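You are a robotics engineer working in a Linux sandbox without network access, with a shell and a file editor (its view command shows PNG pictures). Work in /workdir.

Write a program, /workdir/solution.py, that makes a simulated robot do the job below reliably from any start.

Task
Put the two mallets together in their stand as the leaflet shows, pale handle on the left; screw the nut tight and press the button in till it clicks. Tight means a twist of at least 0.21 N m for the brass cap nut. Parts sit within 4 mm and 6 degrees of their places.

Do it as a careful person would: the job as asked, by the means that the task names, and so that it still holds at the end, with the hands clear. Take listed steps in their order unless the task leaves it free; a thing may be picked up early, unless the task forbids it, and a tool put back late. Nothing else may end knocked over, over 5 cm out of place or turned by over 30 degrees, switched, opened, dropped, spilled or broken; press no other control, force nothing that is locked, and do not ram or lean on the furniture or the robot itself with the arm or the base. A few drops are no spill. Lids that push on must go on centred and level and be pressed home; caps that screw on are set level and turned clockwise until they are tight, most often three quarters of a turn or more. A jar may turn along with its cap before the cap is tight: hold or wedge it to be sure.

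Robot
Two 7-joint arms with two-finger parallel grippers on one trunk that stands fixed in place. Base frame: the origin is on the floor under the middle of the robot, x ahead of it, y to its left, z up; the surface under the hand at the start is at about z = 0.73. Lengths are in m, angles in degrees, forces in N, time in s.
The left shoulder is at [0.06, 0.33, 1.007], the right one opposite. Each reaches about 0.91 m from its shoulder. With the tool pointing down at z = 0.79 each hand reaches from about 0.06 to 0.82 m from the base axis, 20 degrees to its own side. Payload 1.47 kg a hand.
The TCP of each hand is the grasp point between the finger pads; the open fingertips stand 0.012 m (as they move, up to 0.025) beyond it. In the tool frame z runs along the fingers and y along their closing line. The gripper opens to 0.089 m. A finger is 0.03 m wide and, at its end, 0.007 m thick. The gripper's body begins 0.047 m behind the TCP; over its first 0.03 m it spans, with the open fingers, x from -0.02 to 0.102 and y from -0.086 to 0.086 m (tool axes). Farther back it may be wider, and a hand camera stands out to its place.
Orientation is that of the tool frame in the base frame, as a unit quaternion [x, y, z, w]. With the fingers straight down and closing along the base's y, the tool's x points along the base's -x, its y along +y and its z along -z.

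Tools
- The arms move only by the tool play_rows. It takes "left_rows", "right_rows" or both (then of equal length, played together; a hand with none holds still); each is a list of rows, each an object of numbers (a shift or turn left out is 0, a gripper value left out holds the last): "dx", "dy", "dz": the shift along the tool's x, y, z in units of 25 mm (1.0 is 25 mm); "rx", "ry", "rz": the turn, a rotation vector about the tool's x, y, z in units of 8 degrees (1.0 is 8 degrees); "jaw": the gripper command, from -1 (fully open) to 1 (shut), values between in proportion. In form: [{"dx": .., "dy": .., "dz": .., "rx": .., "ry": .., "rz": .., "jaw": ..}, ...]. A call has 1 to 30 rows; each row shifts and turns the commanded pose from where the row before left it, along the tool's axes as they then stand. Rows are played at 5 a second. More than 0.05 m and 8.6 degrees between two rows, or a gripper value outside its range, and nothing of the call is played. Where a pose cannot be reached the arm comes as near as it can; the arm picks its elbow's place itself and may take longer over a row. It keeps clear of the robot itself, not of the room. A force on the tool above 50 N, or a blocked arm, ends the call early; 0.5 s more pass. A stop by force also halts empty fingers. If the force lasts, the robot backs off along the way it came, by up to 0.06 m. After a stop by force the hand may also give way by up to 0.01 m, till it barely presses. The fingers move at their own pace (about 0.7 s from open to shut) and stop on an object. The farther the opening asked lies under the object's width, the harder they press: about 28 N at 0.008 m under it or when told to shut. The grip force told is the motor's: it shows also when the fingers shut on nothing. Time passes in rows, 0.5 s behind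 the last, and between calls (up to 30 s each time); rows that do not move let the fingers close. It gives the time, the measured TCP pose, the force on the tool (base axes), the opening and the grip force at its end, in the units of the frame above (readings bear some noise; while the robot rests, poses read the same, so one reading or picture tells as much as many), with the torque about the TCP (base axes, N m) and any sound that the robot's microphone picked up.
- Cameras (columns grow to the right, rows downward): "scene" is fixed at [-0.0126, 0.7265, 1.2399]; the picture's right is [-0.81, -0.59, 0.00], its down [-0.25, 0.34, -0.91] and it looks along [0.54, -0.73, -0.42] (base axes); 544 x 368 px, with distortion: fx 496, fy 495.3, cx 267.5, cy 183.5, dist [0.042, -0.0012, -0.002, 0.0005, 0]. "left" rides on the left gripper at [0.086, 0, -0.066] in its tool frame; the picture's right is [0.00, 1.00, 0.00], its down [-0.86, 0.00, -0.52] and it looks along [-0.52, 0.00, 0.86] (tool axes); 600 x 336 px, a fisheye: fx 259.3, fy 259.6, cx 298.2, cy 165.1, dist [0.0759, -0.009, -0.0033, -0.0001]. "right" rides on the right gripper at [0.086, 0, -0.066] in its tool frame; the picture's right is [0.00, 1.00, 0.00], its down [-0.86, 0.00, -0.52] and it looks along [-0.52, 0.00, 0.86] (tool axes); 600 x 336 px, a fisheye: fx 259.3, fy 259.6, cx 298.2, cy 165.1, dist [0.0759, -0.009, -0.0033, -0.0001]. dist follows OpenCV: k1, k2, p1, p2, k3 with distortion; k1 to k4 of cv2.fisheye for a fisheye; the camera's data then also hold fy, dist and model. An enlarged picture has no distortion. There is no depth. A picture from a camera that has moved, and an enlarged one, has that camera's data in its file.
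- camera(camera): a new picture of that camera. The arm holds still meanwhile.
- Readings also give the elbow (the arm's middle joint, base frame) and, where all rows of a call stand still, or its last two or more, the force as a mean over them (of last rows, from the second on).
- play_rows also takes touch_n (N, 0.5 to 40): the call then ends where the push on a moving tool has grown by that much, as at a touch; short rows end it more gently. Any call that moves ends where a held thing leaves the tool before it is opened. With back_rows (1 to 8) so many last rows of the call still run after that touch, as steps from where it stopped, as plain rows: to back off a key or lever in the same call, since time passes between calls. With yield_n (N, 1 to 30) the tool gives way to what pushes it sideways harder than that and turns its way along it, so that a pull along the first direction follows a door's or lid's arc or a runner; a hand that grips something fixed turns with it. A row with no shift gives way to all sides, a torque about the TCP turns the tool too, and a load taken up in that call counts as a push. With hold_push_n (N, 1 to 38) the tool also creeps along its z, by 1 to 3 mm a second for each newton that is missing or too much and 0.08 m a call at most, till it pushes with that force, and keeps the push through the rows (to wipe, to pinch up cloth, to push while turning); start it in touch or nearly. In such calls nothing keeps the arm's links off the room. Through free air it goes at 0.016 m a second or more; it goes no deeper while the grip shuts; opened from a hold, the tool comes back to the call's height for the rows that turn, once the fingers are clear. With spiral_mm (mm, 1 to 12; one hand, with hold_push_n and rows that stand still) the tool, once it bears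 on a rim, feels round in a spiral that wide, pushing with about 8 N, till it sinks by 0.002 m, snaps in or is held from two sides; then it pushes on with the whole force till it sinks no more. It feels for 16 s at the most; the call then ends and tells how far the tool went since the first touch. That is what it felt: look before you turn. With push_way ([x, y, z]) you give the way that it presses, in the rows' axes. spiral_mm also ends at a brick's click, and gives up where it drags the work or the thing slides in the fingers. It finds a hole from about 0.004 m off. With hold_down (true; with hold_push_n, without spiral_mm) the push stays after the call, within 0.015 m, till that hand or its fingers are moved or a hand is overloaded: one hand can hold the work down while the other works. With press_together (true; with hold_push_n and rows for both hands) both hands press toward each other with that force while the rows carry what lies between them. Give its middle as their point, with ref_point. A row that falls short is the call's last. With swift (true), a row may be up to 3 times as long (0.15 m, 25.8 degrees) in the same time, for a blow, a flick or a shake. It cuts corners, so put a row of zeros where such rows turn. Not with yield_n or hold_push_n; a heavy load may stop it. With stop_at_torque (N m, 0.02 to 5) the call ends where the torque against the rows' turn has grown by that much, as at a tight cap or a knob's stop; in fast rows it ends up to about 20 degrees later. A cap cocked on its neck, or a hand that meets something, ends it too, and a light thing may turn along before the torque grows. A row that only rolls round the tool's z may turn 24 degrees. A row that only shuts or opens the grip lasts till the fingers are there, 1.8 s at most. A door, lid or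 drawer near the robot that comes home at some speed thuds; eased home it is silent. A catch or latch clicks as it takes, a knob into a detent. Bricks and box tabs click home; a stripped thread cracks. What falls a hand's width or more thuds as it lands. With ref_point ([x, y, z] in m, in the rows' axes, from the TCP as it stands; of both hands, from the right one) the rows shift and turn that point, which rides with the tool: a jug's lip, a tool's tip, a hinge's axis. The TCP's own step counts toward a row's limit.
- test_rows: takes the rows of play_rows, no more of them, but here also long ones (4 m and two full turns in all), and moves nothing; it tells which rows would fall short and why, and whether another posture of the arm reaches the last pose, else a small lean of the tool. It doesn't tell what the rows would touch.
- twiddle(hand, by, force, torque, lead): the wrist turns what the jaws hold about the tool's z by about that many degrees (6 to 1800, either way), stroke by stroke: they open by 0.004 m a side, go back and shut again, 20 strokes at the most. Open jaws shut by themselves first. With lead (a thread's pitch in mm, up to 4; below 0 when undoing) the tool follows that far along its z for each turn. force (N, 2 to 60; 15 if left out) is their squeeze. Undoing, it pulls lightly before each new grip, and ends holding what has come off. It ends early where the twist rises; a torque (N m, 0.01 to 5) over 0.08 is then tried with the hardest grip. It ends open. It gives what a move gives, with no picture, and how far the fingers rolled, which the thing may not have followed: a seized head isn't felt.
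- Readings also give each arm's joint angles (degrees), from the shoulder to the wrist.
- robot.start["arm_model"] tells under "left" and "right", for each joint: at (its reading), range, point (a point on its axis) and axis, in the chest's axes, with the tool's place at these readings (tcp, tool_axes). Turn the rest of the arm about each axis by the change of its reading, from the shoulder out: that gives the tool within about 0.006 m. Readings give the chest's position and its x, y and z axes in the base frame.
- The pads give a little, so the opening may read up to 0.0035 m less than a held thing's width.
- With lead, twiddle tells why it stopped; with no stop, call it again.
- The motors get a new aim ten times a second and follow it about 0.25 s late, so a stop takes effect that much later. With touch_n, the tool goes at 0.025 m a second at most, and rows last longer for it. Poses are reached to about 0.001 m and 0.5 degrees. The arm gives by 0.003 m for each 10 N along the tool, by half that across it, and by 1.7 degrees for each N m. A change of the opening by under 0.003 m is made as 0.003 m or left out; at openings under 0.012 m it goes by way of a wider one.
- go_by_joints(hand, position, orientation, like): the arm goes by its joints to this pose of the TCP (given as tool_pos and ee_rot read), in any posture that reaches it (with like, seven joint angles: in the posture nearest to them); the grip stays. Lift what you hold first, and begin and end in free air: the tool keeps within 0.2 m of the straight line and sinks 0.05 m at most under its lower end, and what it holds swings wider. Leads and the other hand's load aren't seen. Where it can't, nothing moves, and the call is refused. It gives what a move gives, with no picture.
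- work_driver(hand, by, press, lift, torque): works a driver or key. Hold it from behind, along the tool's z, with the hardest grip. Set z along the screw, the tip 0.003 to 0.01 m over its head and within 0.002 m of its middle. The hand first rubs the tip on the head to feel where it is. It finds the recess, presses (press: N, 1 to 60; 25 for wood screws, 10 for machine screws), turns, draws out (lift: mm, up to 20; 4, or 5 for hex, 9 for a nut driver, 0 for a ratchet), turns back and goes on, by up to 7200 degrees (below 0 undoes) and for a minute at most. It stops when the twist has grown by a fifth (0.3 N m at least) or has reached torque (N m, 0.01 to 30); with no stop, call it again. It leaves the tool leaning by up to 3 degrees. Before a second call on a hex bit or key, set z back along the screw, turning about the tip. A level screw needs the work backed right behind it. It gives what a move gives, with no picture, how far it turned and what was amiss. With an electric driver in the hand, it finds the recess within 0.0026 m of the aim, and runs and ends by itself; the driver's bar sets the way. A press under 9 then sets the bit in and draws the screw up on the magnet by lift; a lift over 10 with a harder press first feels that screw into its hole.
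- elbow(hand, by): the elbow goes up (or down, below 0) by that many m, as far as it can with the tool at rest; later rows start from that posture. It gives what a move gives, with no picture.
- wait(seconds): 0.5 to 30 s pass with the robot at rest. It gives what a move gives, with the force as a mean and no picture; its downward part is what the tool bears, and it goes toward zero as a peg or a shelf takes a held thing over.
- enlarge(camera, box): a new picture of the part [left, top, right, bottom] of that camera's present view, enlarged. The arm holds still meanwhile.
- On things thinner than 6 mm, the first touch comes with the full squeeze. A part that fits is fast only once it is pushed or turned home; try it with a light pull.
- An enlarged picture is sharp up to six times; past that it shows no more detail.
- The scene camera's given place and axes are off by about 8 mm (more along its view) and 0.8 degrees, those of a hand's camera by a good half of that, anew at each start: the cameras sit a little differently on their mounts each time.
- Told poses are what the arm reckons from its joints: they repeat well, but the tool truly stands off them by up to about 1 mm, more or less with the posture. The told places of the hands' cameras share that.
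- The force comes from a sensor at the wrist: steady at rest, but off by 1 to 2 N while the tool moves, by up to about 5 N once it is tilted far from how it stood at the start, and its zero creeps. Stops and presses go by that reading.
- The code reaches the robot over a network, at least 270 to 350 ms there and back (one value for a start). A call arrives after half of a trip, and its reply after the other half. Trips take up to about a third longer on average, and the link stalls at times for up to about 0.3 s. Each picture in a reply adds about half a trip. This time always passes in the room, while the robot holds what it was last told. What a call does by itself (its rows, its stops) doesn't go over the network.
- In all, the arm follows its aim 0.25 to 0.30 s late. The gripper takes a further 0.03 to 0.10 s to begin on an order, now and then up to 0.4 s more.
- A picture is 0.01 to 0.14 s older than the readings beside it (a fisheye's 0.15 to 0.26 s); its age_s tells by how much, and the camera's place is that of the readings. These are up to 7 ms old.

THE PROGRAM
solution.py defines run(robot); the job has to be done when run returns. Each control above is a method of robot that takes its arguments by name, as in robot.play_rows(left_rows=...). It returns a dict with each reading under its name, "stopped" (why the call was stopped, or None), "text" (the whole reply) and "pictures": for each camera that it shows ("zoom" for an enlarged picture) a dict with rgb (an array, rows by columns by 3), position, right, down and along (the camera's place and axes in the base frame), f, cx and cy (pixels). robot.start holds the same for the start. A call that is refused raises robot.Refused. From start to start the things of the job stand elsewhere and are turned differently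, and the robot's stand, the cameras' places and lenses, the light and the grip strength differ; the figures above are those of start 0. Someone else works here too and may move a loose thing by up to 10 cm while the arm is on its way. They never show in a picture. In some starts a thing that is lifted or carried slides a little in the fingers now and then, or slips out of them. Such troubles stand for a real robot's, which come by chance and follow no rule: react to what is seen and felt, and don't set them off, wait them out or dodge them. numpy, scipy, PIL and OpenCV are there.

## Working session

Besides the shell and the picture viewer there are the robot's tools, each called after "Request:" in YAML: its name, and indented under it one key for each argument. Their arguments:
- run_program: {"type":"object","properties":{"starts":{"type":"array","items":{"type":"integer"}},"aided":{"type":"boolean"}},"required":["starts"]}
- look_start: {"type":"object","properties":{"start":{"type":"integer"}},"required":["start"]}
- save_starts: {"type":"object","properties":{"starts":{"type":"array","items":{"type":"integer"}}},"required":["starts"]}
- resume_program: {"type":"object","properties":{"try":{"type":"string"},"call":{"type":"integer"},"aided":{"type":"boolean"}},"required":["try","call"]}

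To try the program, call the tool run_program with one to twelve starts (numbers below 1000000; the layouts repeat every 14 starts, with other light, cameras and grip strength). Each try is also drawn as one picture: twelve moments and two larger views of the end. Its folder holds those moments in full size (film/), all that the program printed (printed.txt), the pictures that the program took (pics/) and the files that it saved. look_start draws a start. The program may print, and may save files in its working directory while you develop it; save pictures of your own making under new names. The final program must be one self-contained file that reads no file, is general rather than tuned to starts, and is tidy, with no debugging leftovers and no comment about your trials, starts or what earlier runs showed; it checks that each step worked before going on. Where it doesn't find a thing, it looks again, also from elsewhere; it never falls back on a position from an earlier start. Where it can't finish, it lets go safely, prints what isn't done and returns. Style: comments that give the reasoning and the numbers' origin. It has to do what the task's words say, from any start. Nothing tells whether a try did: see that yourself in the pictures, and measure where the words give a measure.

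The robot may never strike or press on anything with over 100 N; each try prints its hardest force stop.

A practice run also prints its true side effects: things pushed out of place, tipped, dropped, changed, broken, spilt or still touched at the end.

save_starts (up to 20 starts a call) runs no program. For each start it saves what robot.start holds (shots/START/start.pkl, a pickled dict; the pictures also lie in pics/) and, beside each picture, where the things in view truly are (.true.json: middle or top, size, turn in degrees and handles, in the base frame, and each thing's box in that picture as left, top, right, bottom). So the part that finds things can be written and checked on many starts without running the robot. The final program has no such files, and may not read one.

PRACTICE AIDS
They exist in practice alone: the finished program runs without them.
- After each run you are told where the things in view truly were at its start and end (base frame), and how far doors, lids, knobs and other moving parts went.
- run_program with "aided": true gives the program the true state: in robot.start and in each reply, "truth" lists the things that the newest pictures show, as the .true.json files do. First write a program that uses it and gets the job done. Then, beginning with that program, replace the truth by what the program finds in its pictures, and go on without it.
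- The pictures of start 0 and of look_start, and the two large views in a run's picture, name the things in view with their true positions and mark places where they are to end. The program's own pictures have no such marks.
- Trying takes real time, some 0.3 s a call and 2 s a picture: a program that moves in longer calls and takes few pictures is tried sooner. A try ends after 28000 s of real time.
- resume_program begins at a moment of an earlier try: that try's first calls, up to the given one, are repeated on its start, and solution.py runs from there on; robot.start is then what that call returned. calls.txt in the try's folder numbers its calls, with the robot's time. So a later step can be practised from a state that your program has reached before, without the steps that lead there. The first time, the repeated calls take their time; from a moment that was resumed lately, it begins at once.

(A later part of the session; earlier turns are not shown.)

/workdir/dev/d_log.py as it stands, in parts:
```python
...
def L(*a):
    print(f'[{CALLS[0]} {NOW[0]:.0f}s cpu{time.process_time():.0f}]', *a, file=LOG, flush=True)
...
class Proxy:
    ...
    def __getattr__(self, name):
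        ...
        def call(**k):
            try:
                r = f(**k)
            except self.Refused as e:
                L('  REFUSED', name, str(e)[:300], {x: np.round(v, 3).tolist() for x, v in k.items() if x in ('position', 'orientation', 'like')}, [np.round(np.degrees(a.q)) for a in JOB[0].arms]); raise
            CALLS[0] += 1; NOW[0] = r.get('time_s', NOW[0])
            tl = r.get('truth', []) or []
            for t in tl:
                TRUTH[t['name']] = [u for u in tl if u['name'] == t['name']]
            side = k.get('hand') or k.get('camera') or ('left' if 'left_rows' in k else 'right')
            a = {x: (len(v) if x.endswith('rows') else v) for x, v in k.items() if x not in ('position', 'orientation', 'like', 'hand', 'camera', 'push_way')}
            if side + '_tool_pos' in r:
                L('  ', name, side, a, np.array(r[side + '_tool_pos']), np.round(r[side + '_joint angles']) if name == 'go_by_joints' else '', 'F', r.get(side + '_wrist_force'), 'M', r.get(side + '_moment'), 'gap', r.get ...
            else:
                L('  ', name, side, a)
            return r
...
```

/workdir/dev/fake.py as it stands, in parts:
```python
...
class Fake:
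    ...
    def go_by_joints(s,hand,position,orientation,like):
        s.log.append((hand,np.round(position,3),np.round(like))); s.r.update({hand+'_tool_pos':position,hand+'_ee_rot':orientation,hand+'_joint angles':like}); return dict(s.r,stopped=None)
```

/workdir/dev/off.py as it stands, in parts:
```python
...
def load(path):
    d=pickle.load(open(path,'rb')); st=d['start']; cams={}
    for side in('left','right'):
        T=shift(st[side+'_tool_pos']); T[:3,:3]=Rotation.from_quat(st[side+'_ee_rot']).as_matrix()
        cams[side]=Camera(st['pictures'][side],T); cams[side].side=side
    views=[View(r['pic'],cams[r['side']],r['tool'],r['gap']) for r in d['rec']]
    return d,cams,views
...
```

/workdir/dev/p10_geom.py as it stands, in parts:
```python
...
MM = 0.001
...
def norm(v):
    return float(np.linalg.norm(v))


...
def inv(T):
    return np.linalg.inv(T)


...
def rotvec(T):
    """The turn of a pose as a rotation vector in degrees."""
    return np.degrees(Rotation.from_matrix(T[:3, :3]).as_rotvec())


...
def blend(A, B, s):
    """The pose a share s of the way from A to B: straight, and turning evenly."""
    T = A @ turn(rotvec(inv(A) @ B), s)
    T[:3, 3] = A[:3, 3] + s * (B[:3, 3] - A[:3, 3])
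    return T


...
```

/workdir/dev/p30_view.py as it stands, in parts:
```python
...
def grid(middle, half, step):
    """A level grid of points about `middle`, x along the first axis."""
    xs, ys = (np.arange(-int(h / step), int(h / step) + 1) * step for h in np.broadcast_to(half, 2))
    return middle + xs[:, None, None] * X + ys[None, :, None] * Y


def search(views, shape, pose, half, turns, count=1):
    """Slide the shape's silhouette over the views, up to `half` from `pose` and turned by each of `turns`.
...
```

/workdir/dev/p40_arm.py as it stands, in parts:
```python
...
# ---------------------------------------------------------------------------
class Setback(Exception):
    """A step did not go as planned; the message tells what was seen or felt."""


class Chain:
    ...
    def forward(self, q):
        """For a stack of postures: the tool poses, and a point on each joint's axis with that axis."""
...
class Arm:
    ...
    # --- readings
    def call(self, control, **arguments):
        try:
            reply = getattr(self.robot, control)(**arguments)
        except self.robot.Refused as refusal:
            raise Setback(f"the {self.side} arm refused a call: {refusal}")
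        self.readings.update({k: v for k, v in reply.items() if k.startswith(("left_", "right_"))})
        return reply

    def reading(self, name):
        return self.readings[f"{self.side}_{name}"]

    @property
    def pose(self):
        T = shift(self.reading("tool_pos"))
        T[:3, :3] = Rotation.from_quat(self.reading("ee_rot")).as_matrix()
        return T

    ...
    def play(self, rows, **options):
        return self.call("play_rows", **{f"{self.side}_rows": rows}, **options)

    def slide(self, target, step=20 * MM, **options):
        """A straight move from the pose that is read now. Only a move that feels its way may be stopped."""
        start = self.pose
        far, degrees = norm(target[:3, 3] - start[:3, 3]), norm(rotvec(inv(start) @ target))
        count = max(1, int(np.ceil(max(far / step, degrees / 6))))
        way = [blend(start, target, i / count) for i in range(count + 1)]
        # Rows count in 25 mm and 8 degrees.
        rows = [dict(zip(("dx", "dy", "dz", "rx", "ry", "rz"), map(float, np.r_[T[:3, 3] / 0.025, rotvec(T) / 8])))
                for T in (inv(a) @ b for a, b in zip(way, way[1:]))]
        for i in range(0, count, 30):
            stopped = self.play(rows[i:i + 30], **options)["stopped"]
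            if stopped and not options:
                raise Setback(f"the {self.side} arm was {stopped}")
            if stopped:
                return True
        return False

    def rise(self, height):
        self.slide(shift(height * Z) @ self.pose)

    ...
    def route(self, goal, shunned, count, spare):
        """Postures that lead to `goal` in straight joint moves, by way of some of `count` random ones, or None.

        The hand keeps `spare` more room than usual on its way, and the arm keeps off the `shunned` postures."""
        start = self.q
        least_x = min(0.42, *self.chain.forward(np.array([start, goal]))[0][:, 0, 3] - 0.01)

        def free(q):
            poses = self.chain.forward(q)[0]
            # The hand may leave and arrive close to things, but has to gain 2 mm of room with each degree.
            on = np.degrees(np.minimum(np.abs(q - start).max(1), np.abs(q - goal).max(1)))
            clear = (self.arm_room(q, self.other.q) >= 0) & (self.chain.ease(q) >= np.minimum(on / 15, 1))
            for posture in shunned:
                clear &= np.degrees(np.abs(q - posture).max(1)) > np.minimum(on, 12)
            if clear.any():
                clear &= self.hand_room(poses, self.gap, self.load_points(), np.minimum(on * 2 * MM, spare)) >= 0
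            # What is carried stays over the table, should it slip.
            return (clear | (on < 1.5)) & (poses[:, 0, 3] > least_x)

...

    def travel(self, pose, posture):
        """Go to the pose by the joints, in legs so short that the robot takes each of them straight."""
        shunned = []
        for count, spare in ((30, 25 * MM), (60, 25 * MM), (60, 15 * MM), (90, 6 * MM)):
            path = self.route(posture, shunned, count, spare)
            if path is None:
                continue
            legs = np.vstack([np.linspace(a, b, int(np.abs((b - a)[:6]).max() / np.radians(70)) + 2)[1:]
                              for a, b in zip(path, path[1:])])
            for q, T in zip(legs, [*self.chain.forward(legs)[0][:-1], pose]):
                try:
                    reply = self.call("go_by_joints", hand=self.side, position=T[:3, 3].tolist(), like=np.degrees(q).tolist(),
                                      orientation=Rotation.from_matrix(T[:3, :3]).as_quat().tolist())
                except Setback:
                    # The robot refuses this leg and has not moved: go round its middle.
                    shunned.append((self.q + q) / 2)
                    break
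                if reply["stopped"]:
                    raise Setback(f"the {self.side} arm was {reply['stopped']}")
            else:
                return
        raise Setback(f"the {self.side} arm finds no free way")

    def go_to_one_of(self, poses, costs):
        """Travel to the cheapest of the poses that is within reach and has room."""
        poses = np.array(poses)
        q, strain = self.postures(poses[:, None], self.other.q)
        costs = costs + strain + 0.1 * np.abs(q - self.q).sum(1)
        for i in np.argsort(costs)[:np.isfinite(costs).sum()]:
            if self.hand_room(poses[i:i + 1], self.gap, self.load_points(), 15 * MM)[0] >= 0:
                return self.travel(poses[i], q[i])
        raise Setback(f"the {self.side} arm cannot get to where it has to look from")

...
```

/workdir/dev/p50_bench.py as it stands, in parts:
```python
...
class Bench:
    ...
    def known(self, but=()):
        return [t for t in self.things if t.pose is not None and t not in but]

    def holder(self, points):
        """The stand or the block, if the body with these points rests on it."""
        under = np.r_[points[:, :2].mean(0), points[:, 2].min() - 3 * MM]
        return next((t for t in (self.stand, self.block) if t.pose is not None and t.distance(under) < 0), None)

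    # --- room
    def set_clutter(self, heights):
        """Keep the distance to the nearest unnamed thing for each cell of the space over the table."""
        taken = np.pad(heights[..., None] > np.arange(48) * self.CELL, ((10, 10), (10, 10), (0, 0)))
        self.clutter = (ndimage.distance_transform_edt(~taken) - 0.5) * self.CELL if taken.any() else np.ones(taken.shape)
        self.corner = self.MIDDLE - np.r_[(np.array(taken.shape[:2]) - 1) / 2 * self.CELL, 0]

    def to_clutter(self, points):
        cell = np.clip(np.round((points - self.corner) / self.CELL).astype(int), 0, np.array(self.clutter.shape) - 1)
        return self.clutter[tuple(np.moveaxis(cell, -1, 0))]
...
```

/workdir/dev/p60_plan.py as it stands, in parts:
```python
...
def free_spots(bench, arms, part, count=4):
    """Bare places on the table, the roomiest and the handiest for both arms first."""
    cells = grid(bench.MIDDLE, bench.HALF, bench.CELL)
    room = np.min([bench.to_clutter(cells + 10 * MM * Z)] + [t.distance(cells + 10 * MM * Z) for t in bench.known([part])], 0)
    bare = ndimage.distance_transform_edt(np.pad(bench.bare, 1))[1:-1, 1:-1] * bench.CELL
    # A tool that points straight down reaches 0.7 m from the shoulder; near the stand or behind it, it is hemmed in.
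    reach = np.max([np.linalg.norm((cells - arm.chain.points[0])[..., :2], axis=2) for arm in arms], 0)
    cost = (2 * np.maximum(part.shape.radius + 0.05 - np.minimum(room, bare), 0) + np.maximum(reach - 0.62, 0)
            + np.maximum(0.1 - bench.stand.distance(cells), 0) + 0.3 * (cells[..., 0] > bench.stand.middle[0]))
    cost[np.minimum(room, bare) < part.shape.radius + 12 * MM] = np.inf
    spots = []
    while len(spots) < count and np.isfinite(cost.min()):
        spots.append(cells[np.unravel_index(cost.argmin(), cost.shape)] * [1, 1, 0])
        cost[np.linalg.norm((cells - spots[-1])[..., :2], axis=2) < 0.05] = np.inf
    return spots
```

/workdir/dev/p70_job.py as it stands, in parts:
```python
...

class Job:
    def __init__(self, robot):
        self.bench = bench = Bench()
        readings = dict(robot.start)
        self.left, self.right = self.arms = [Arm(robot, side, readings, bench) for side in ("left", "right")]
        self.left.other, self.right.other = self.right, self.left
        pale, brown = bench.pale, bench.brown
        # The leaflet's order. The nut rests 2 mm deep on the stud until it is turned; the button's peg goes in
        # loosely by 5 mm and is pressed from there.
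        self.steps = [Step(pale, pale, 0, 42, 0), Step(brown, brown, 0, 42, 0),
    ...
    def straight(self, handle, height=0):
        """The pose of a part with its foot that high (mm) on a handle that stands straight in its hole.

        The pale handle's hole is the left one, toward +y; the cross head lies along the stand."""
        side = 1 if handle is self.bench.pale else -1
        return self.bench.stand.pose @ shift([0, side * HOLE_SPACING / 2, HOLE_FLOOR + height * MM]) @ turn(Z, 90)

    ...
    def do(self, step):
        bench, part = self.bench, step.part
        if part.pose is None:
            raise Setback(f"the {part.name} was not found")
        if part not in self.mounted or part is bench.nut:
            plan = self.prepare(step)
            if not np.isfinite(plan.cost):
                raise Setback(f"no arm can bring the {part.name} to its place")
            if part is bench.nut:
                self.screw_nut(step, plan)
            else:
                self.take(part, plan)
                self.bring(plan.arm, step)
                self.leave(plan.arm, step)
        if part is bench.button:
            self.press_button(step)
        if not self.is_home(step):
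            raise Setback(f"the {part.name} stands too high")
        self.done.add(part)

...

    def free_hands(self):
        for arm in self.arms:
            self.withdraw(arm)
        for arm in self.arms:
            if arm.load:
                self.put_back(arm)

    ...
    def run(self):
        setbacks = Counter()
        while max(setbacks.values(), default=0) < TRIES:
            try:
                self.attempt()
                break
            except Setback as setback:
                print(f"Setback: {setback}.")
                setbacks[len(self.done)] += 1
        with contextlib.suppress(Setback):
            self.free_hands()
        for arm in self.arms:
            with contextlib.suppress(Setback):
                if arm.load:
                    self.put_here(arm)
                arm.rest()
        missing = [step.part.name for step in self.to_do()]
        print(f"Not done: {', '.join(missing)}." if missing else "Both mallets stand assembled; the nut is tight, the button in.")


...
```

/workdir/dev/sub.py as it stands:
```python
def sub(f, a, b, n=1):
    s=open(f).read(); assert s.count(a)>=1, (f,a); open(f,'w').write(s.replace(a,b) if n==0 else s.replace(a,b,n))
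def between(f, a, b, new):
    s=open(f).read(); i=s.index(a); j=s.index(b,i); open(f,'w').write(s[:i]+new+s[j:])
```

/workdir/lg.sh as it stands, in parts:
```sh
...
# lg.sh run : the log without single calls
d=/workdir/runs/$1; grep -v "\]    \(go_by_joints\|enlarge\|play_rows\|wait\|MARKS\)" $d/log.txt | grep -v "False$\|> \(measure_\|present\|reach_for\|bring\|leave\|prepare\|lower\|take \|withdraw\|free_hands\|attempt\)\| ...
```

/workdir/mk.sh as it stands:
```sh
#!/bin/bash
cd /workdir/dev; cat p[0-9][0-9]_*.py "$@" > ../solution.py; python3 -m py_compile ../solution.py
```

```bash
cd /workdir/dev; cat > t28.py <<'E'
from off import *
import re
for f in sorted(glob.glob('/workdir/runs/02[4-9]*/log.txt')):
    last={}
    for l in open(f):
        m=re.search(r'\[(\d+).*\]\s+go_by_joints (\w+) \{\} (\[[^]]*\]) \[([^]]*)\]',l)
        if m:
            q=np.array(m[4].split(),float)
            if q[5]<-55 or (m[2] in last and np.abs(q-last[m[2]])[:6].max()>100): print(f[14:24],m[1],m[2][0],m[3],last.get(m[2],q*0).astype(int),'->',q.astype(int))
            last[m[2]]=q
E
python3 t28.py | cut -c1-150
```

```text
024_start2 49 l [0.6623 0.0932 0.9396] [  8  29   2  87 -48 -24  21] -> [  5  48   2 112 -40 -74  11]
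024_start2 71 l [ 0.6596 -0.0314  0.9388] [ 22  28   4  99  -6 -26   1] -> [ 31  50   1 109   2 -69  -1]
024_start2 81 l [0.6215 0.3072 1.0807] [ 31  50   1 109   2 -69  -1] -> [ 18  18   0 138  35 -74 -10]
024_start2 120 l [0.5158 0.0279 1.1182] [ 27  -5   9 134  39 -30 -10] -> [  22   -9   28  137 -120   62  155]
024_start2 125 l [0.5215 0.0208 0.959 ] [ 59  27   0 141  48 -43 -32] -> [ 57  37   0 126  60 -78 -14]
024_start2 129 l [0.5161 0.0291 1.1191] [ 57  37   0 126  60 -78 -14] -> [ 57  19   0 126  60 -78 -14]
024_start2 275 l [0.5216 0.0203 0.9589] [ 31   0   3 139  29 -37  -8] -> [ 56  37   1 126  59 -78 -14]
024_start2 279 l [0.5159 0.0297 1.1202] [ 56  37   1 126  59 -78 -14] -> [ 56  19   1 127  59 -78 -14]
024_start2 359 l [0.5521 0.0354 1.1202] [ 24  -1   8 131  36 -31  -1] -> [  42   -3    5  134 -128   68  171]
024_start2 364 l [0.5207 0.0209 0.9592] [ 51  28   2 128  19 -43  11] -> [ 58  37   0 127  59 -77 -14]
024_start3 184 r [0.5384 0.0658 0.9389] [ 28   1   2 144  30 -37  18] -> [ 46  35   1 130  20 -66  -5]
024_start3 185 r [0.5652 0.0947 0.842 ] [ 46  35   1 130  20 -66  -5] -> [ 47  53   1 115  20 -66  -5]
024_start3 211 r [0.5509 0.0963 0.8907] [ 47  53   1 115  20 -66  -5] -> [ 46  49   1 119  15 -73  -6]
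024_start3 212 r [0.577  0.1099 1.0534] [ 46  49   1 119  15 -73  -6] -> [ 45  35   4 115  20 -66  -6]
024_start4 290 l [0.4844 0.1185 0.9837] [ 44  17   1 124  39 -18 -10] -> [ 55  13  -1 152  58 -67 -13]
024_start5 69 l [0.7123 0.1229 1.0454] [ 19  27   0 105  17  -3 -13] -> [-16  68  79 101  22 -82 -65]
024_start5 70 l [0.6568 0.08   0.9395] [-16  68  79 101  22 -82 -65] -> [  0  64  49 108  20 -90 -46]
024_start5 83 l [0.6557 0.0805 1.0724] [  0  64  49 108  20 -90 -46] -> [ -1  47  51 110  26 -86 -47]
024_start5 97 l [ 0.6481 -0.024   1.1591] [ 17  33   0 101   2  -8 -14] -> [ 31  32   0 109   1 -69  -1]
024_start5 98 l [ 0.6596 -0.0312  0.9388] [ 31  32   0 109   1 -69  -1] -> [ 31  50   1 109   1 -69  -1]
024_start5 148 l [0.5216 0.0201 0.9576] [ 49   5   4 141  24 -50 -11] -> [ 57  38   0 126  59 -78 -14]
024_start5 209 l [ 0.4459 -0.1216  1.0918] [ 43  27   1 126  29 -27  -7] -> [ 54  29   1 129  14 -87 -17]
024_start5 210 l [0.5222 0.0197 0.9578] [ 54  29   1 129  14 -87 -17] -> [ 57  38   0 126  59 -78 -14]
024_start5 214 l [0.5171 0.0279 1.1189] [ 57  38   0 126  59 -78 -14] -> [ 57  20   1 126  59 -78 -14]
024_start5 246 l [0.5164 0.0288 1.1188] [ 27  -5   9 134  39 -30 -10] -> [  52   -8   -1  137 -122   66  153]
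024_start5 250 l [0.5226 0.0199 0.9581] [ 52  26   0 131  37 -55   8] -> [ 57  37   0 126  59 -77 -14]
024_start5 286 l [0.5161 0.0281 1.1187] [ 26  -5   9 134  38 -30 -10] -> [  55   -8   -4  137 -121   66  153]
024_start5 292 l [0.5134 0.1438 0.9915] [ 56  14  -3 145  62 -51  45] -> [ 53  14   0 131  89 -58  -1]
024_start5 295 l [0.5214 0.0202 0.9577] [ 49  14   2 117  47 -48 -32] -> [ 57  37   0 127  59 -78 -14]
024_start5 332 l [0.5219 0.0211 0.9581] [ 48  22   1 144  79 -42 -34] -> [ 58  37  -1 126  60 -77 -14]
024_start5 367 l [ 0.56   -0.0083  1.2554] [ 18 -28  -1 137  10  15 -14] -> [125 -15 -72 123  36 -41 -49]
024_start5 368 l [0.5212 0.02   0.9571] [125 -15 -72 123  36 -41 -49] -> [ 57  38   0 126  59 -78 -14]
024_start5 372 l [0.5634 0.0822 1.0748] [ 57  38   0 126  59 -78 -14] -> [ 46  16   0 136  47 -68 -21]
024_start5 403 l [0.5221 0.0204 0.9585] [-61 -72  78 143  -8 -32  86] -> [ 57  37   0 127  59 -78 -14]
024_start5 407 l [0.5165 0.0279 1.1182] [ 57  37   0 127  59 -78 -14] -> [ 57  19   1 126  59 -78 -14]
024_start5 441 l [0.5558 0.1509 0.8997] [ 64  32   0 116  58 -52 -42] -> [-60 -96  98 144 -24  -6  91]
024_start5 442 l [0.5215 0.0201 0.958 ] [-60 -96  98 144 -24  -6  91] -> [ 57  37   0 126  60 -78 -14]
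024_start5 480 l [0.5215 0.0197 0.958 ] [ 42  24   0 143  44 -25 -28] -> [ 57  37   0 126  60 -78 -14]
024_start5 484 l [0.5165 0.0277 1.1177] [ 57  37   0 126  60 -78 -14] -> [ 57  20   1 126  60 -78 -14]
024_start5 516 l [0.5155 0.0287 1.1186] [ 35  -5   1 134  40 -30 -11] -> [  54   -8   -2  138 -122   66  153]
024_start5 521 l [0.5213 0.0196 0.9584] [ 46  30   1 124  90 -48 -33] -> [ 57  37   0 126  60 -78 -14]
024_start5 525 l [0.5165 0.0277 1.1184] [ 57  37   0 126  60 -78 -14] -> [ 57  19   0 126  59 -78 -14]
024_start5 557 l [ 0.5303 -0.0302  0.9522] [ 30  -4   2 147  45 -28 -11] -> [ 47  27   1 137  24 -62 -16]
024_start5 558 l [0.5216 0.0208 0.9584] [ 47  27   1 137  24 -62 -16] -> [ 56  37   1 127  59 -78 -14]
024_start5 562 l [0.5168 0.0293 1.119 ] [ 56  37   1 127  59 -78 -14] -> [ 56  19   1 127  59 -78 -14]
```

```bash
cd /workdir/dev; cp -r /workdir/dev /tmp/dev_bak3 2>/dev/null; cat sub.py; grep -h "left the tool" ../runs/0[12]*/log.txt | sed 's/F \[.*gap/gap/' | cut -c1-220 | tail -20
```

```text
def sub(f, a, b, n=1):
    s=open(f).read(); assert s.count(a)>=1, (f,a); open(f,'w').write(s.replace(a,b) if n==0 else s.replace(a,b,n))
def between(f, a, b, new):
    s=open(f).read(); i=s.index(a); j=s.index(b,i); open(f,'w').write(s[:i]+new+s[j:])
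[196 415s cpu99]    play_rows right {'right_rows': 4} [ 0.5278 -0.2588  0.8382] gap 0.0 21.0 stopped in row 4 (right hand): the held thing left the tool; the commanded pose is now the measured one  
[196 415s cpu99] < SETBACK take the right arm was stopped in row 4 (right hand): the held thing left the tool; the commanded pose is now the measured one
[227 491s cpu124]    play_rows right {'right_rows': 3} [ 0.5269 -0.2572  0.838 ] gap 0.0 20.1 stopped in row 3 (right hand): the held thing left the tool; the commanded pose is now the measured one  
[227 491s cpu124] < SETBACK take the right arm was stopped in row 3 (right hand): the held thing left the tool; the commanded pose is now the measured one
[276 606s cpu156]    go_by_joints left {} [0.5491 0.0483 0.9711] gap 0.0 22.1 stopped (left hand): the held thing left the tool; the commanded pose is now the measured one thud 
[276 606s cpu156] < SETBACK present the left arm was stopped: stopped (left hand): the held thing left the tool; the commanded pose is now the measured one
[324 855s cpu159]    go_by_joints right {} [ 0.7851 -0.1459  0.8393] gap 0.0 22.5 stopped (right hand): the held thing left the tool; the commanded pose is now the measured one  
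[324 855s cpu159] < SETBACK put_back the right arm was stopped: stopped (right hand): the held thing left the tool; the commanded pose is now the measured one
[533 1359s cpu302]    go_by_joints right {} [0.586  0.0785 1.0148] gap 0.0 22.4 stopped (right hand): the held thing left the tool; the commanded pose is now the measured one thud 
[533 1359s cpu302] < SETBACK present the right arm was stopped: stopped (right hand): the held thing left the tool; the commanded pose is now the measured one
[117 257s cpu80]    go_by_joints left {} [0.6595 0.0228 0.9941] gap 0.0 20.9 stopped (left hand): the held thing left the tool; the commanded pose is now the measured one thud 
[117 257s cpu80] < SETBACK present the left arm was stopped: stopped (left hand): the held thing left the tool; the commanded pose is now the measured one
[252 682s cpu136]    go_by_joints right {} [ 0.8034 -0.1663  0.8253] gap 0.0 19.4 stopped (right hand): the held thing left the tool; the commanded pose is now the measured one  
[252 682s cpu136] < SETBACK put_back the right arm was stopped: stopped (right hand): the held thing left the tool; the commanded pose is now the measured one
[113 263s cpu75]    play_rows right {'right_rows': 3} [ 0.6008 -0.1693  0.8398]  gap 0.0 22.3 stopped in row 3 (right hand): the held thing left the tool; the commanded pose is now the measured one  
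[113 263s cpu75] < SETBACK take the right arm was stopped in row 3 (right hand): the held thing left the tool; the commanded pose is now the measured one
[140 317s cpu88]    go_by_joints right {} [ 0.6663 -0.2043  0.8763] [  6.  26.   3. 102.  13.  40. -46.] gap 0.0 21.5 stopped (right hand): the held thing left the tool; the commanded pose is now the measured one  
[140 317s cpu88] < SETBACK present the right arm was stopped (right hand): the held thing left the tool; the commanded pose is now the measured one
[202 454s cpu126]    play_rows left {'left_rows': 4} [0.534  0.0633 0.8583]  gap 0.0268 2.4 stopped in row 4 (left hand): the held thing left the tool; the commanded pose is now the measured one  
[202 454s cpu126] < SETBACK take the left arm was stopped in row 4 (left hand): the held thing left the tool; the commanded pose is now the measured one
```

```bash
cd /workdir/dev; python3 - <<'E'
from sub import *
f='p40_arm.py'
sub(f,'''        self.readings.update({k: v for k, v in reply.items() if k.startswith(("left_", "right_"))})
        return reply
''','''        self.readings.update({k: v for k, v in reply.items() if k.startswith(("left_", "right_"))})
        if self.load and f"({self.side} hand): the held thing left" in (reply.get("stopped") or ""):
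            part, self.load = self.load, None
            raise Setback(f"the {part.name} slipped out of the fingers")
        return reply
''')
between(f,'    def slide(self','    def rise(self','''    def follow(self, way, **options):
        """Move from the pose that is read now through these. Only a move that feels its way may be stopped."""
        # Rows count in 25 mm and 8 degrees.
        rows = [dict(zip(("dx", "dy", "dz", "rx", "ry", "rz"), map(float, np.r_[T[:3, 3] / 0.025, rotvec(T) / 8])))
                for T in (inv(a) @ b for a, b in zip([self.pose, *way], way))]
        for i in range(0, len(rows), 30):
            stopped = self.play(rows[i:i + 30], **options)["stopped"]
            if stopped and not options:
                raise Setback(f"the {self.side} arm was {stopped}")
            if stopped:
                return True
        return False

    def steps_to(self, target, step=20 * MM):
        return max(1, int(np.ceil(max(norm(target[:3, 3] - self.pose[:3, 3]) / step, norm(rotvec(inv(self.pose) @ target)) / 6))))

    def slide(self, target, step=20 * MM, **options):
        count = self.steps_to(target, step)
        return self.follow([blend(self.pose, target, (i + 1) / count) for i in range(count)], **options)

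''')
between(f,'    def travel(self','    def go_to_one_of','''    def swing(self, posture, pose):
        """One straight move of the joints. Returns False if the robot refuses it."""
        if posture[5] < BENT_BACK - 0.01:
            way = self.chain.forward(np.linspace(self.q, posture, 2 * self.steps_to(pose, 40 * MM) + 1))[0]
            return not self.follow([*way[1:-1], pose])
        try:
            reply = self.robot.go_by_joints(hand=self.side, position=pose[:3, 3].tolist(), like=np.degrees(posture).tolist(),
                                            orientation=Rotation.from_matrix(pose[:3, :3]).as_quat().tolist())
        except self.robot.Refused:
            return False
        if self.note(reply)["stopped"]:
            raise Setback(f"the {self.side} arm was {reply['stopped']}")
        return True

    def travel(self, pose, posture):
        """Go to the pose by the joints, in legs so short that the robot takes each of them straight."""
        shunned = []
        for count, spare in ((30, 25 * MM), (60, 25 * MM), (60, 15 * MM), (90, 6 * MM)):
            path = self.route(posture, shunned, count, spare)
            if path is None:
                continue
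            legs = []
            for a, b in zip(path, path[1:]):
                shares = np.linspace(0, 1, int(np.abs((b - a)[:6]).max() / np.radians(70)) + 2)[1:]
                if b[5] < BENT_BACK < a[5]:
                    shares = np.sort([*shares, (BENT_BACK - a[5]) / (b[5] - a[5])])
                legs += [a + share * (b - a) for share in shares]
            for q, T in zip(legs, [*self.chain.forward(np.array(legs))[0][:-1], pose]):
                if not self.swing(q, T):
                    shunned.append((self.q + q) / 2)
                    break
                if np.abs(self.q - q).max() > np.radians(50):
                    # The robot has chosen another posture, for which the rest of the way was not tested.
                    break
            else:
                return
        raise Setback(f"the {self.side} arm finds no free way")

''')
between(f,'    def call(self','    def reading(self','''    def call(self, control, **arguments):
        try:
            return self.note(getattr(self.robot, control)(**arguments))
        except self.robot.Refused as refusal:
            raise Setback(f"the {self.side} arm refused a call: {refusal}")

    def note(self, reply):
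        self.readings.update({k: v for k, v in reply.items() if k.startswith(("left_", "right_"))})
        if self.load and f"({self.side} hand): the held thing left" in (reply.get("stopped") or ""):
            part, self.load = self.load, None
            raise Setback(f"the {part.name} slipped out of the fingers")
        return reply

''')
sub(f,'''class Setback(Exception):
    """A step did not go as planned; the message tells what was seen or felt."""
''','''# With the wrist bent back to within 25 degrees of its stop, go_by_joints may refuse or flip the arm over.
# So from 40 degrees off that stop on, the arm is led by rows.
BENT_BACK = np.radians(-55)


class Setback(Exception):
    """A step did not go as planned; the message tells what was seen or felt."""
''')
sub(f,'''        least_x = min(0.42, *self.chain.forward(np.array([start, goal]))[0][:, 0, 3] - 0.01)
''','''        # The hand stays off the robot's body, and a load, which may slip, well over the table.
        least_x = min(self.bench.front() + 0.09 if self.load else 0.42, *self.chain.forward(np.array([start, goal]))[0][:, 0, 3] - 0.01)
''')
sub(f,'''            # What is carried stays over the table, should it slip.
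''','')
f='p50_bench.py'
sub(f,'''    # --- room
''','''    def front(self):
        """The x of the table's near edge, or of the nearest place that is searched."""
        return grid(self.MIDDLE, self.HALF, self.CELL)[self.bare, 0].min(initial=self.MIDDLE[0])

    # --- room
''')
f='p60_plan.py'
sub(f,'''    cost[np.minimum(room, bare)''','''    # What topples or rolls should have 0.1 m to go to the table's edge.
    cost += 1.5 * np.maximum(bench.front() + 0.1 - cells[..., 0], 0)
    cost[np.minimum(room, bare)''')
f='p70_job.py'
sub(f,'''    def free_hands(self):
''','''    def free_hands(self):
        # Fingers that have just lost their part need a moment to shut.
        self.left.call("wait", seconds=1)
''')
E
grep -n "FULL_GAP\|^TABLE\|WALL_AND" p10_geom.py p20_models.py; cat p20_models.py; python3 - <<'E'
import sys; sys.path.insert(0,'/workdir/dev')
import pickle,glob,numpy as np
for f in sorted(glob.glob('/workdir/runs/024*/dbg*.pkl'))[::4]:
    d=pickle.load(open(f,'rb')); b=d['bare']; i,j=np.nonzero(b); print(f,b.shape,d['poses'][0][:2,3].round(3),'x',0.64-0.27+i.min()*.008,0.37+i.max()*.008,'y',-.58+j.min()*.008,-.58+j.max()*.008)
E
```

```text
p20_models.py:6:TABLE = 0.73            # given height of the surface
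p20_models.py:36:WALL_AND_SHELF = [Box((345, -2000, 0), (900, 2000, 2000)), Box((60, -2000, 490), (400, -180, 620)),
p20_models.py:51:FULL_GAP = 0.089


# ---------------------------------------------------------------------------
# The kit and the hand. Sizes are in mm, measured in enlarged pictures.
# ---------------------------------------------------------------------------
TABLE = 0.73            # given height of the surface
HOLE_FLOOR, STAND_TOP, HOLE_SPACING = 7.6 * MM, 50 * MM, 120 * MM
BLOCK_TOP, CRADLE_RISE = 20 * MM, 11.5 * MM


def bore(radius, foot, top, chamfer, frame=np.eye(4)):
    """A hole from `foot` to `top`, with a chamfered mouth."""
    return Turned([(0, foot), (radius, foot), (radius, top - chamfer), (radius + chamfer, top),
                   (radius + chamfer, top + 1), (0, top + 1)], frame=frame, hole=True)


def handle(length, stuff):
    return Turned([(0, 0), (11, 0), (15.2, 2.1), (16, 5.6), (16, 48), (15.4, 60), (13.7, 72), (12.4, 82), (12.1, 89),
                   (12.6, 96), (13.9, 103.5), (16, 109.5), (16, 120), (11, 120), (11, length - 0.8),
                   (10.2, length), (0, length)], stuff)


def cheek(side):
    """One of the cross head's two round ends."""
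    return Turned([(0, 19.8), (19, 19.8), (17.4, 23.5), (22.4, 32.5), (22.4, 49.2), (20.5, 53.1), (0, 53.1)],
                  "pale", shift(23 * MM * Z) @ turn(Y, 90 * side))


STAND = Shape(Box((-35, -105, 7.6), (35, 105, 50), "brown"), Box((-39.8, -129.7, 0), (39.8, 129.7, 7.6), "pale"),
              *[bore(16.5, 7.6, 50, 1.8, shift(side * HOLE_SPACING / 2 * Y)) for side in (1, -1)])
# The leaflet's origin is the middle of its lower edge; it leans back along x, on a strut.
LEAFLET = Shape(Box((0, -210, 0), (25, 210, 297), "card", turn(Y, 27)))
LEAFLET_FOOT = Shape(Box((0, -210, 0), (2, 210, 50), "card", turn(Y, 27)))
# The wall behind the bench, the shelf on it with its load, and the shelf's brackets, all from the stand's foot
# and with 15 mm to spare.
WALL_AND_SHELF = [Box((345, -2000, 0), (900, 2000, 2000)), Box((60, -2000, 490), (400, -180, 620)),
                  Box((200, -2000, 390), (400, -280, 500))]
BLOCK = Shape(Box((-95, -30, 0), (95, 30, 20), "pale"))
# The half of the cradle that lies under one handle, in that handle's frame.
CRADLE = Shape(Box((5, -36, 20), (27, 36, 120)))
PALE_HANDLE = Shape(handle(208, "pale"), Turned([(0, 208), (3.9, 208), (3.9, 218), (0, 218)]))
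BROWN_HANDLE = Shape(handle(180, "brown"), bore(5.2, 165, 180, 0.8))
FERRULE = Shape(Turned([(0, 0), (15.2, 0), (16, 0.8), (16, 13.2), (15.2, 14), (0, 14)], "brass"), bore(11.2, -1, 14, 1))
DARK_HEAD = Shape(Turned([(0, 0), (20.8, 0), (22.8, 3), (27.5, 68.4), (26.5, 73), (20, 74.3), (12, 75), (0, 75)], "dark"),
                  bore(11.2, -1, 75, 0.8))
CROSS_HEAD = Shape(Box((-19.8, -23, 0), (19.8, 23, 46), "pale"), cheek(1), cheek(-1), bore(11.2, -1, 46, 0.8))
NUT = Shape(Turned([(0, 0), (15, 0), (15, 10.5), (12.7, 12.3), (10.5, 13.9), (7.5, 15.5), (3.7, 16.7), (0, 17.1)], "brass"))
BUTTON = Shape(Turned([(0, 0), (4.9, 0), (4.9, 13), (13.9, 13), (13.9, 21.3), (13.2, 22.8), (11.4, 24), (6.9, 24.7), (0, 25)],
                      "dark"))

FULL_GAP = 0.089
EYE = np.array([0.086, 0, -0.066])      # the hand camera's given place in the tool frame
PAD = 16 * MM           # half the width of a finger


def fingertip(gap):
    """How far the tips stand beyond the TCP: they swing on 54.6 mm links, farthest out at a gap of 17 mm."""
    return 25.5 * MM - 54.6 * MM + np.sqrt((54.6 * MM) ** 2 - (gap / 2 - 8.5 * MM) ** 2)


def finger_bodies(gap):
    """Each finger's tip, its pad and its three links, in the tool frame."""
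    h, tip = gap / 2 / MM, fingertip(gap) / MM
    knuckle, elbow = np.array([0, h + 9, tip - 44]), np.array([0, 45 + 0.74 * h, -38 - 0.93 * h])
    links = ((knuckle, elbow, 16), (elbow, np.array([0, 35, -85]), 8), (knuckle, np.array([0, 15, -66]), 14))
    bodies = []
    for side in (np.eye(4), turn(Z, 180)):
        bodies += [Box((-16, h, tip - 9), (16, h + 7, tip), frame=side),
                   Box((-16, h, tip - 46), (16, h + 14, tip - 9), frame=side)]
        bodies += [Box((-width, -8, -5), (width, 8, norm(b - a) + 5), frame=side @ shift(a * MM) @ align(Z, b - a))
                   for a, b, width in links]
    return bodies


def palm_bodies():
    """The gripper's body, its flange, its plug box, the hand camera and the camera's bracket."""
    return [Box((-22, -50, -100), (22, 50, -46)), Box((-38, -50, -185), (38, 50, -100)),
            Box((-58, -20, -120), (-22, 20, -82)), Box((74, -18, -102), (110, 18, -66)),
            Box((30, -12, -135), (92, 12, -95))]


@functools.cache
def hand_skin(gap_mm):
    """Points on the hand, and how far off each is to be kept: the palm's are coarse, and its form less sure."""
    fingers, palm = Shape(*finger_bodies(gap_mm * MM)).skin(9 * MM), Shape(*palm_bodies()).skin(18 * MM)
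    return np.vstack([fingers, palm]), np.repeat([0, 4 * MM], [len(fingers), len(palm)])
/workdir/runs/024_start2/dbg0113.pkl (67, 145) [0.675 0.02 ] x 0.442 0.898 y -0.58 0.44400000000000006
/workdir/runs/024_start5/dbg0242.pkl (67, 145) [0.675 0.02 ] x 0.442 0.898 y -0.58 0.44400000000000006
/workdir/runs/024_start5/dbg0364.pkl (67, 145) [0.675 0.02 ] x 0.442 0.898 y -0.58 0.44400000000000006
/workdir/runs/024_start5/dbg0512.pkl (67, 145) [0.675 0.02 ] x 0.442 0.898 y -0.58 0.44400000000000006
```

```bash
cd /workdir; grep -n "^\[\(19[5-9]\|20[0-9]\|21[0-2]\) " runs/024_start5/log.txt | sed 's/np.float64//g; s/ cpu[0-9]*//; s/  */ /g; s/M \[[^]]*\]//' | cut -d: -f2- | cut -c1-190 | head -50
```

```text
[195 441s] go_by_joints right {} [ 0.3595 -0.3599 1.0595] [ -5. -53. -2. 149. 1. 64. -6.] F [-0.3, -0.6, -0.1]  gap 0.046 0.1 
[196 442s] play_rows left {'left_rows': 1} [0.3605 0.3595 1.0603] F [-0.9, -1.0, 0.1]  gap 0.0689 0.1 
[197 445s] go_by_joints left {} [0.5356 0.0634 0.8579] [ 30. 14. -0. 124. 0. 28. -1.] F [-0.5, -0.8, 0.0]  gap 0.0689 0.0 
[198 445s] enlarge left {'box': [216, 115, 378, 277]}
[198 445s] EXAMINE dark head mark 1.41 (c0.73 e0.69) moved [-0. -0.8 0.2] truth-err [-0.7 -0.1 0.2] tilt 0
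[199 447s] play_rows left {'left_rows': 1} [0.5334 0.064 0.8573] F [-0.3, -1.1, 0.2]  gap 0.0689 0.1 
[200 450s] play_rows left {'left_rows': 4, 'touch_n': 5} [0.5345 0.0635 0.7838] F [-0.5, -1.1, 0.2]  gap 0.0684 0.2 
[200 450s] < reach_for [0.534 0.0635 0.8579]
[201 452s] play_rows left {'left_rows': 1} [0.5346 0.0636 0.7842] F [-0.3, -0.6, 0.1]  gap 0.0548 27.8 
[202 454s] play_rows left {'left_rows': 4} [0.534 0.0633 0.8583] F [-0.9, -0.8, 0.0]  gap 0.0268 2.4 stopped in row 4 (left hand): the held thing left the tool; the commanded pose is now the
[202 454s] < SETBACK take the left arm was stopped in row 4 (left hand): the held thing left the tool; the commanded pose is now the measured one
[202 454s] > attempt
[202 454s] > free_hands
[202 454s] > withdraw left
[202 454s] > withdraw right
[202 454s] > put_back left
[203 456s] go_by_joints left {} [0.5349 0.0631 0.8307] [ 29. 17. 0. 125. -0. 23. -0.] F [-0.7, -0.6, 0.1]  gap 0.0 21.2 thud, thud 
[203 456s] > put_here left
[204 460s] play_rows left {'left_rows': 21, 'touch_n': 4} [0.5346 0.0633 0.7577] F [-1.0, -0.5, 1.1]  gap 0.0 21.5 stopped in row 17 (left hand): the force on the tool changed by as much as 
[205 462s] play_rows left {'left_rows': 1} [0.5344 0.0634 0.7574] F [-0.4, -0.7, 0.4]  gap 0.0689 0.0 
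[206 464s] play_rows left {'left_rows': 4} [0.5343 0.0635 0.8301] F [-0.8, -0.8, 0.1]  gap 0.0689 0.0 
[206 464s] > inspect
[207 465s] play_rows left {'left_rows': 1} [0.5343 0.0636 0.8303] F [-0.9, -0.8, 0.2]  gap 0.0889 0.1 
[208 468s] go_by_joints left {} [ 0.5794 -0.0374 0.8811] [ 43. 27. 1. 126. 29. -27. -7.] F [-1.8, -1.7, -1.0]  gap 0.0889 0.0 
[208 468s] REFUSED go_by_joints it found no way there; nothing moved {'position': [0.522, 0.02, 0.958], 'like': [57.374, 37.368, -0.046, 126.362, 59.31, -77.603, -14.008], 'orientation': [0.
[209 472s] go_by_joints left {} [ 0.4459 -0.1216 1.0918] [ 54. 29. 1. 129. 14. -87. -17.] F [-3.5, -0.9, -1.9]  gap 0.0889 0.0 
[210 474s] go_by_joints left {} [0.5222 0.0197 0.9578] [ 57. 38. 0. 126. 59. -78. -14.] F [-2.9, -1.0, -1.7]  gap 0.0889 0.0 
[210 474s] > measure_stack left pale handle
[211 474s] enlarge left {'box': [168, 72, 298, 202]}
[211 474s] STACK pale handle False mark 0.11 (c0.02 e0.17) [ 3.8 0.7 -0.4 0.7 -1.1 -0. ] [0.46 0.88 0.17] [] lean [-0.07 -0.44] truth-err [263. 558.1 883.2] tilt 86
[211 474s] > unmount dark head
[211 474s] > measure_stack left pale handle
[212 474s] enlarge left {'box': [165, 72, 301, 208]}
[212 474s] STACK pale handle True mark 1.46 (c0.72 e0.74) [ 0.7 -0. 0.4 0.4 -0. -0. ] [0.62 0.74] [] lean [-0.05 -0.43] truth-err [ 0.7 -0.9 0. ] tilt 0
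[212 474s] > measure_stack left brown handle
```

```bash
cd /workdir/dev; python3 - <<'E'
from sub import *
f='p70_job.py'
sub(f,'''                setbacks[len(self.done)] += 1
''','''                # A search takes in the whole table, each time from other places; four of them are enough.
                setbacks[len(self.done)] += 3 if isinstance(setback, NotFound) else 1
''')
sub(f,'raise Setback(f"the {part.name} was not found")','raise NotFound(f"the {part.name} was not found")')
sub(f,'''class Job:
''','''class NotFound(Setback):
    """A part is nowhere to be seen."""


class Job:
''')
f='d_log.py'
sub(f,"np.round(r[side + '_joint angles']) if name == 'go_by_joints' else ''","(np.round(r[side + '_joint angles']), *(['DEVIATES', np.round(k['like'])] if np.abs(np.subtract(k['like'], r[side + '_joint angles'])).max() > 25 else [])) if name == 'go_by_joints' else ''")
sub(f,"                L('  ', name, side, a, np.array","                if r.get('heard') or 'left the tool' in (r.get('stopped') or ''): L('   EVENT', name, side, np.array(r[side + '_tool_pos']), r.get('heard'), (r.get('stopped') or '')[:70])\n                L('  ', name, side, a, np.array")
E
/workdir/mk.sh d_log.py; cat lay.py | head -20
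```

```text
import json,numpy as np,cv2
def layout(L):
    out=[]
    for s in (L,L+14):
        for c in('scene','left','right'):
            for t in json.load(open(f'/workdir/shots/{s}/pics/000_{c}.true.json'))['things']:
                if not any(o['name']==t['name'] and np.allclose(o['centre'],t['centre'],atol=.004) for o in out): out.append(t)
    return out
if __name__=='__main__':
    import sys; sys.path.insert(0,'/workdir'); from montage import montage
    ims=[]; names=set()
    for L in range(14):
        im=np.full((200,440,3),255,np.uint8); px=lambda p:(int((0.55-p[1])*330),int((0.95-p[0])*330))
        for t in layout(L):
            names.add((t['name'],tuple(t['size'])))
            a=np.radians(t['yaw']); s=t['size'][:2] if t['tilt']<45 else [t['size'][0],t['size'][2]]
            R=np.array([[np.cos(a),-np.sin(a)],[np.sin(a),np.cos(a)]])
            P=[px(np.array(t['centre'][:2])+R@(np.array(k)*s/2)) for k in((1,1),(1,-1),(-1,-1),(-1,1))]
            n=t['name']; col=(0,160,255) if 'brass' in n else (0,0,0) if 'dark' in n and 'segm' not in n else (255,0,0) if 'cross' in n else (0,0,255) if 'handle' in n and 'cradle' not in n else (150,150,150)
            cv2.polylines(im,[np.array(P)],True,col,1)
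```

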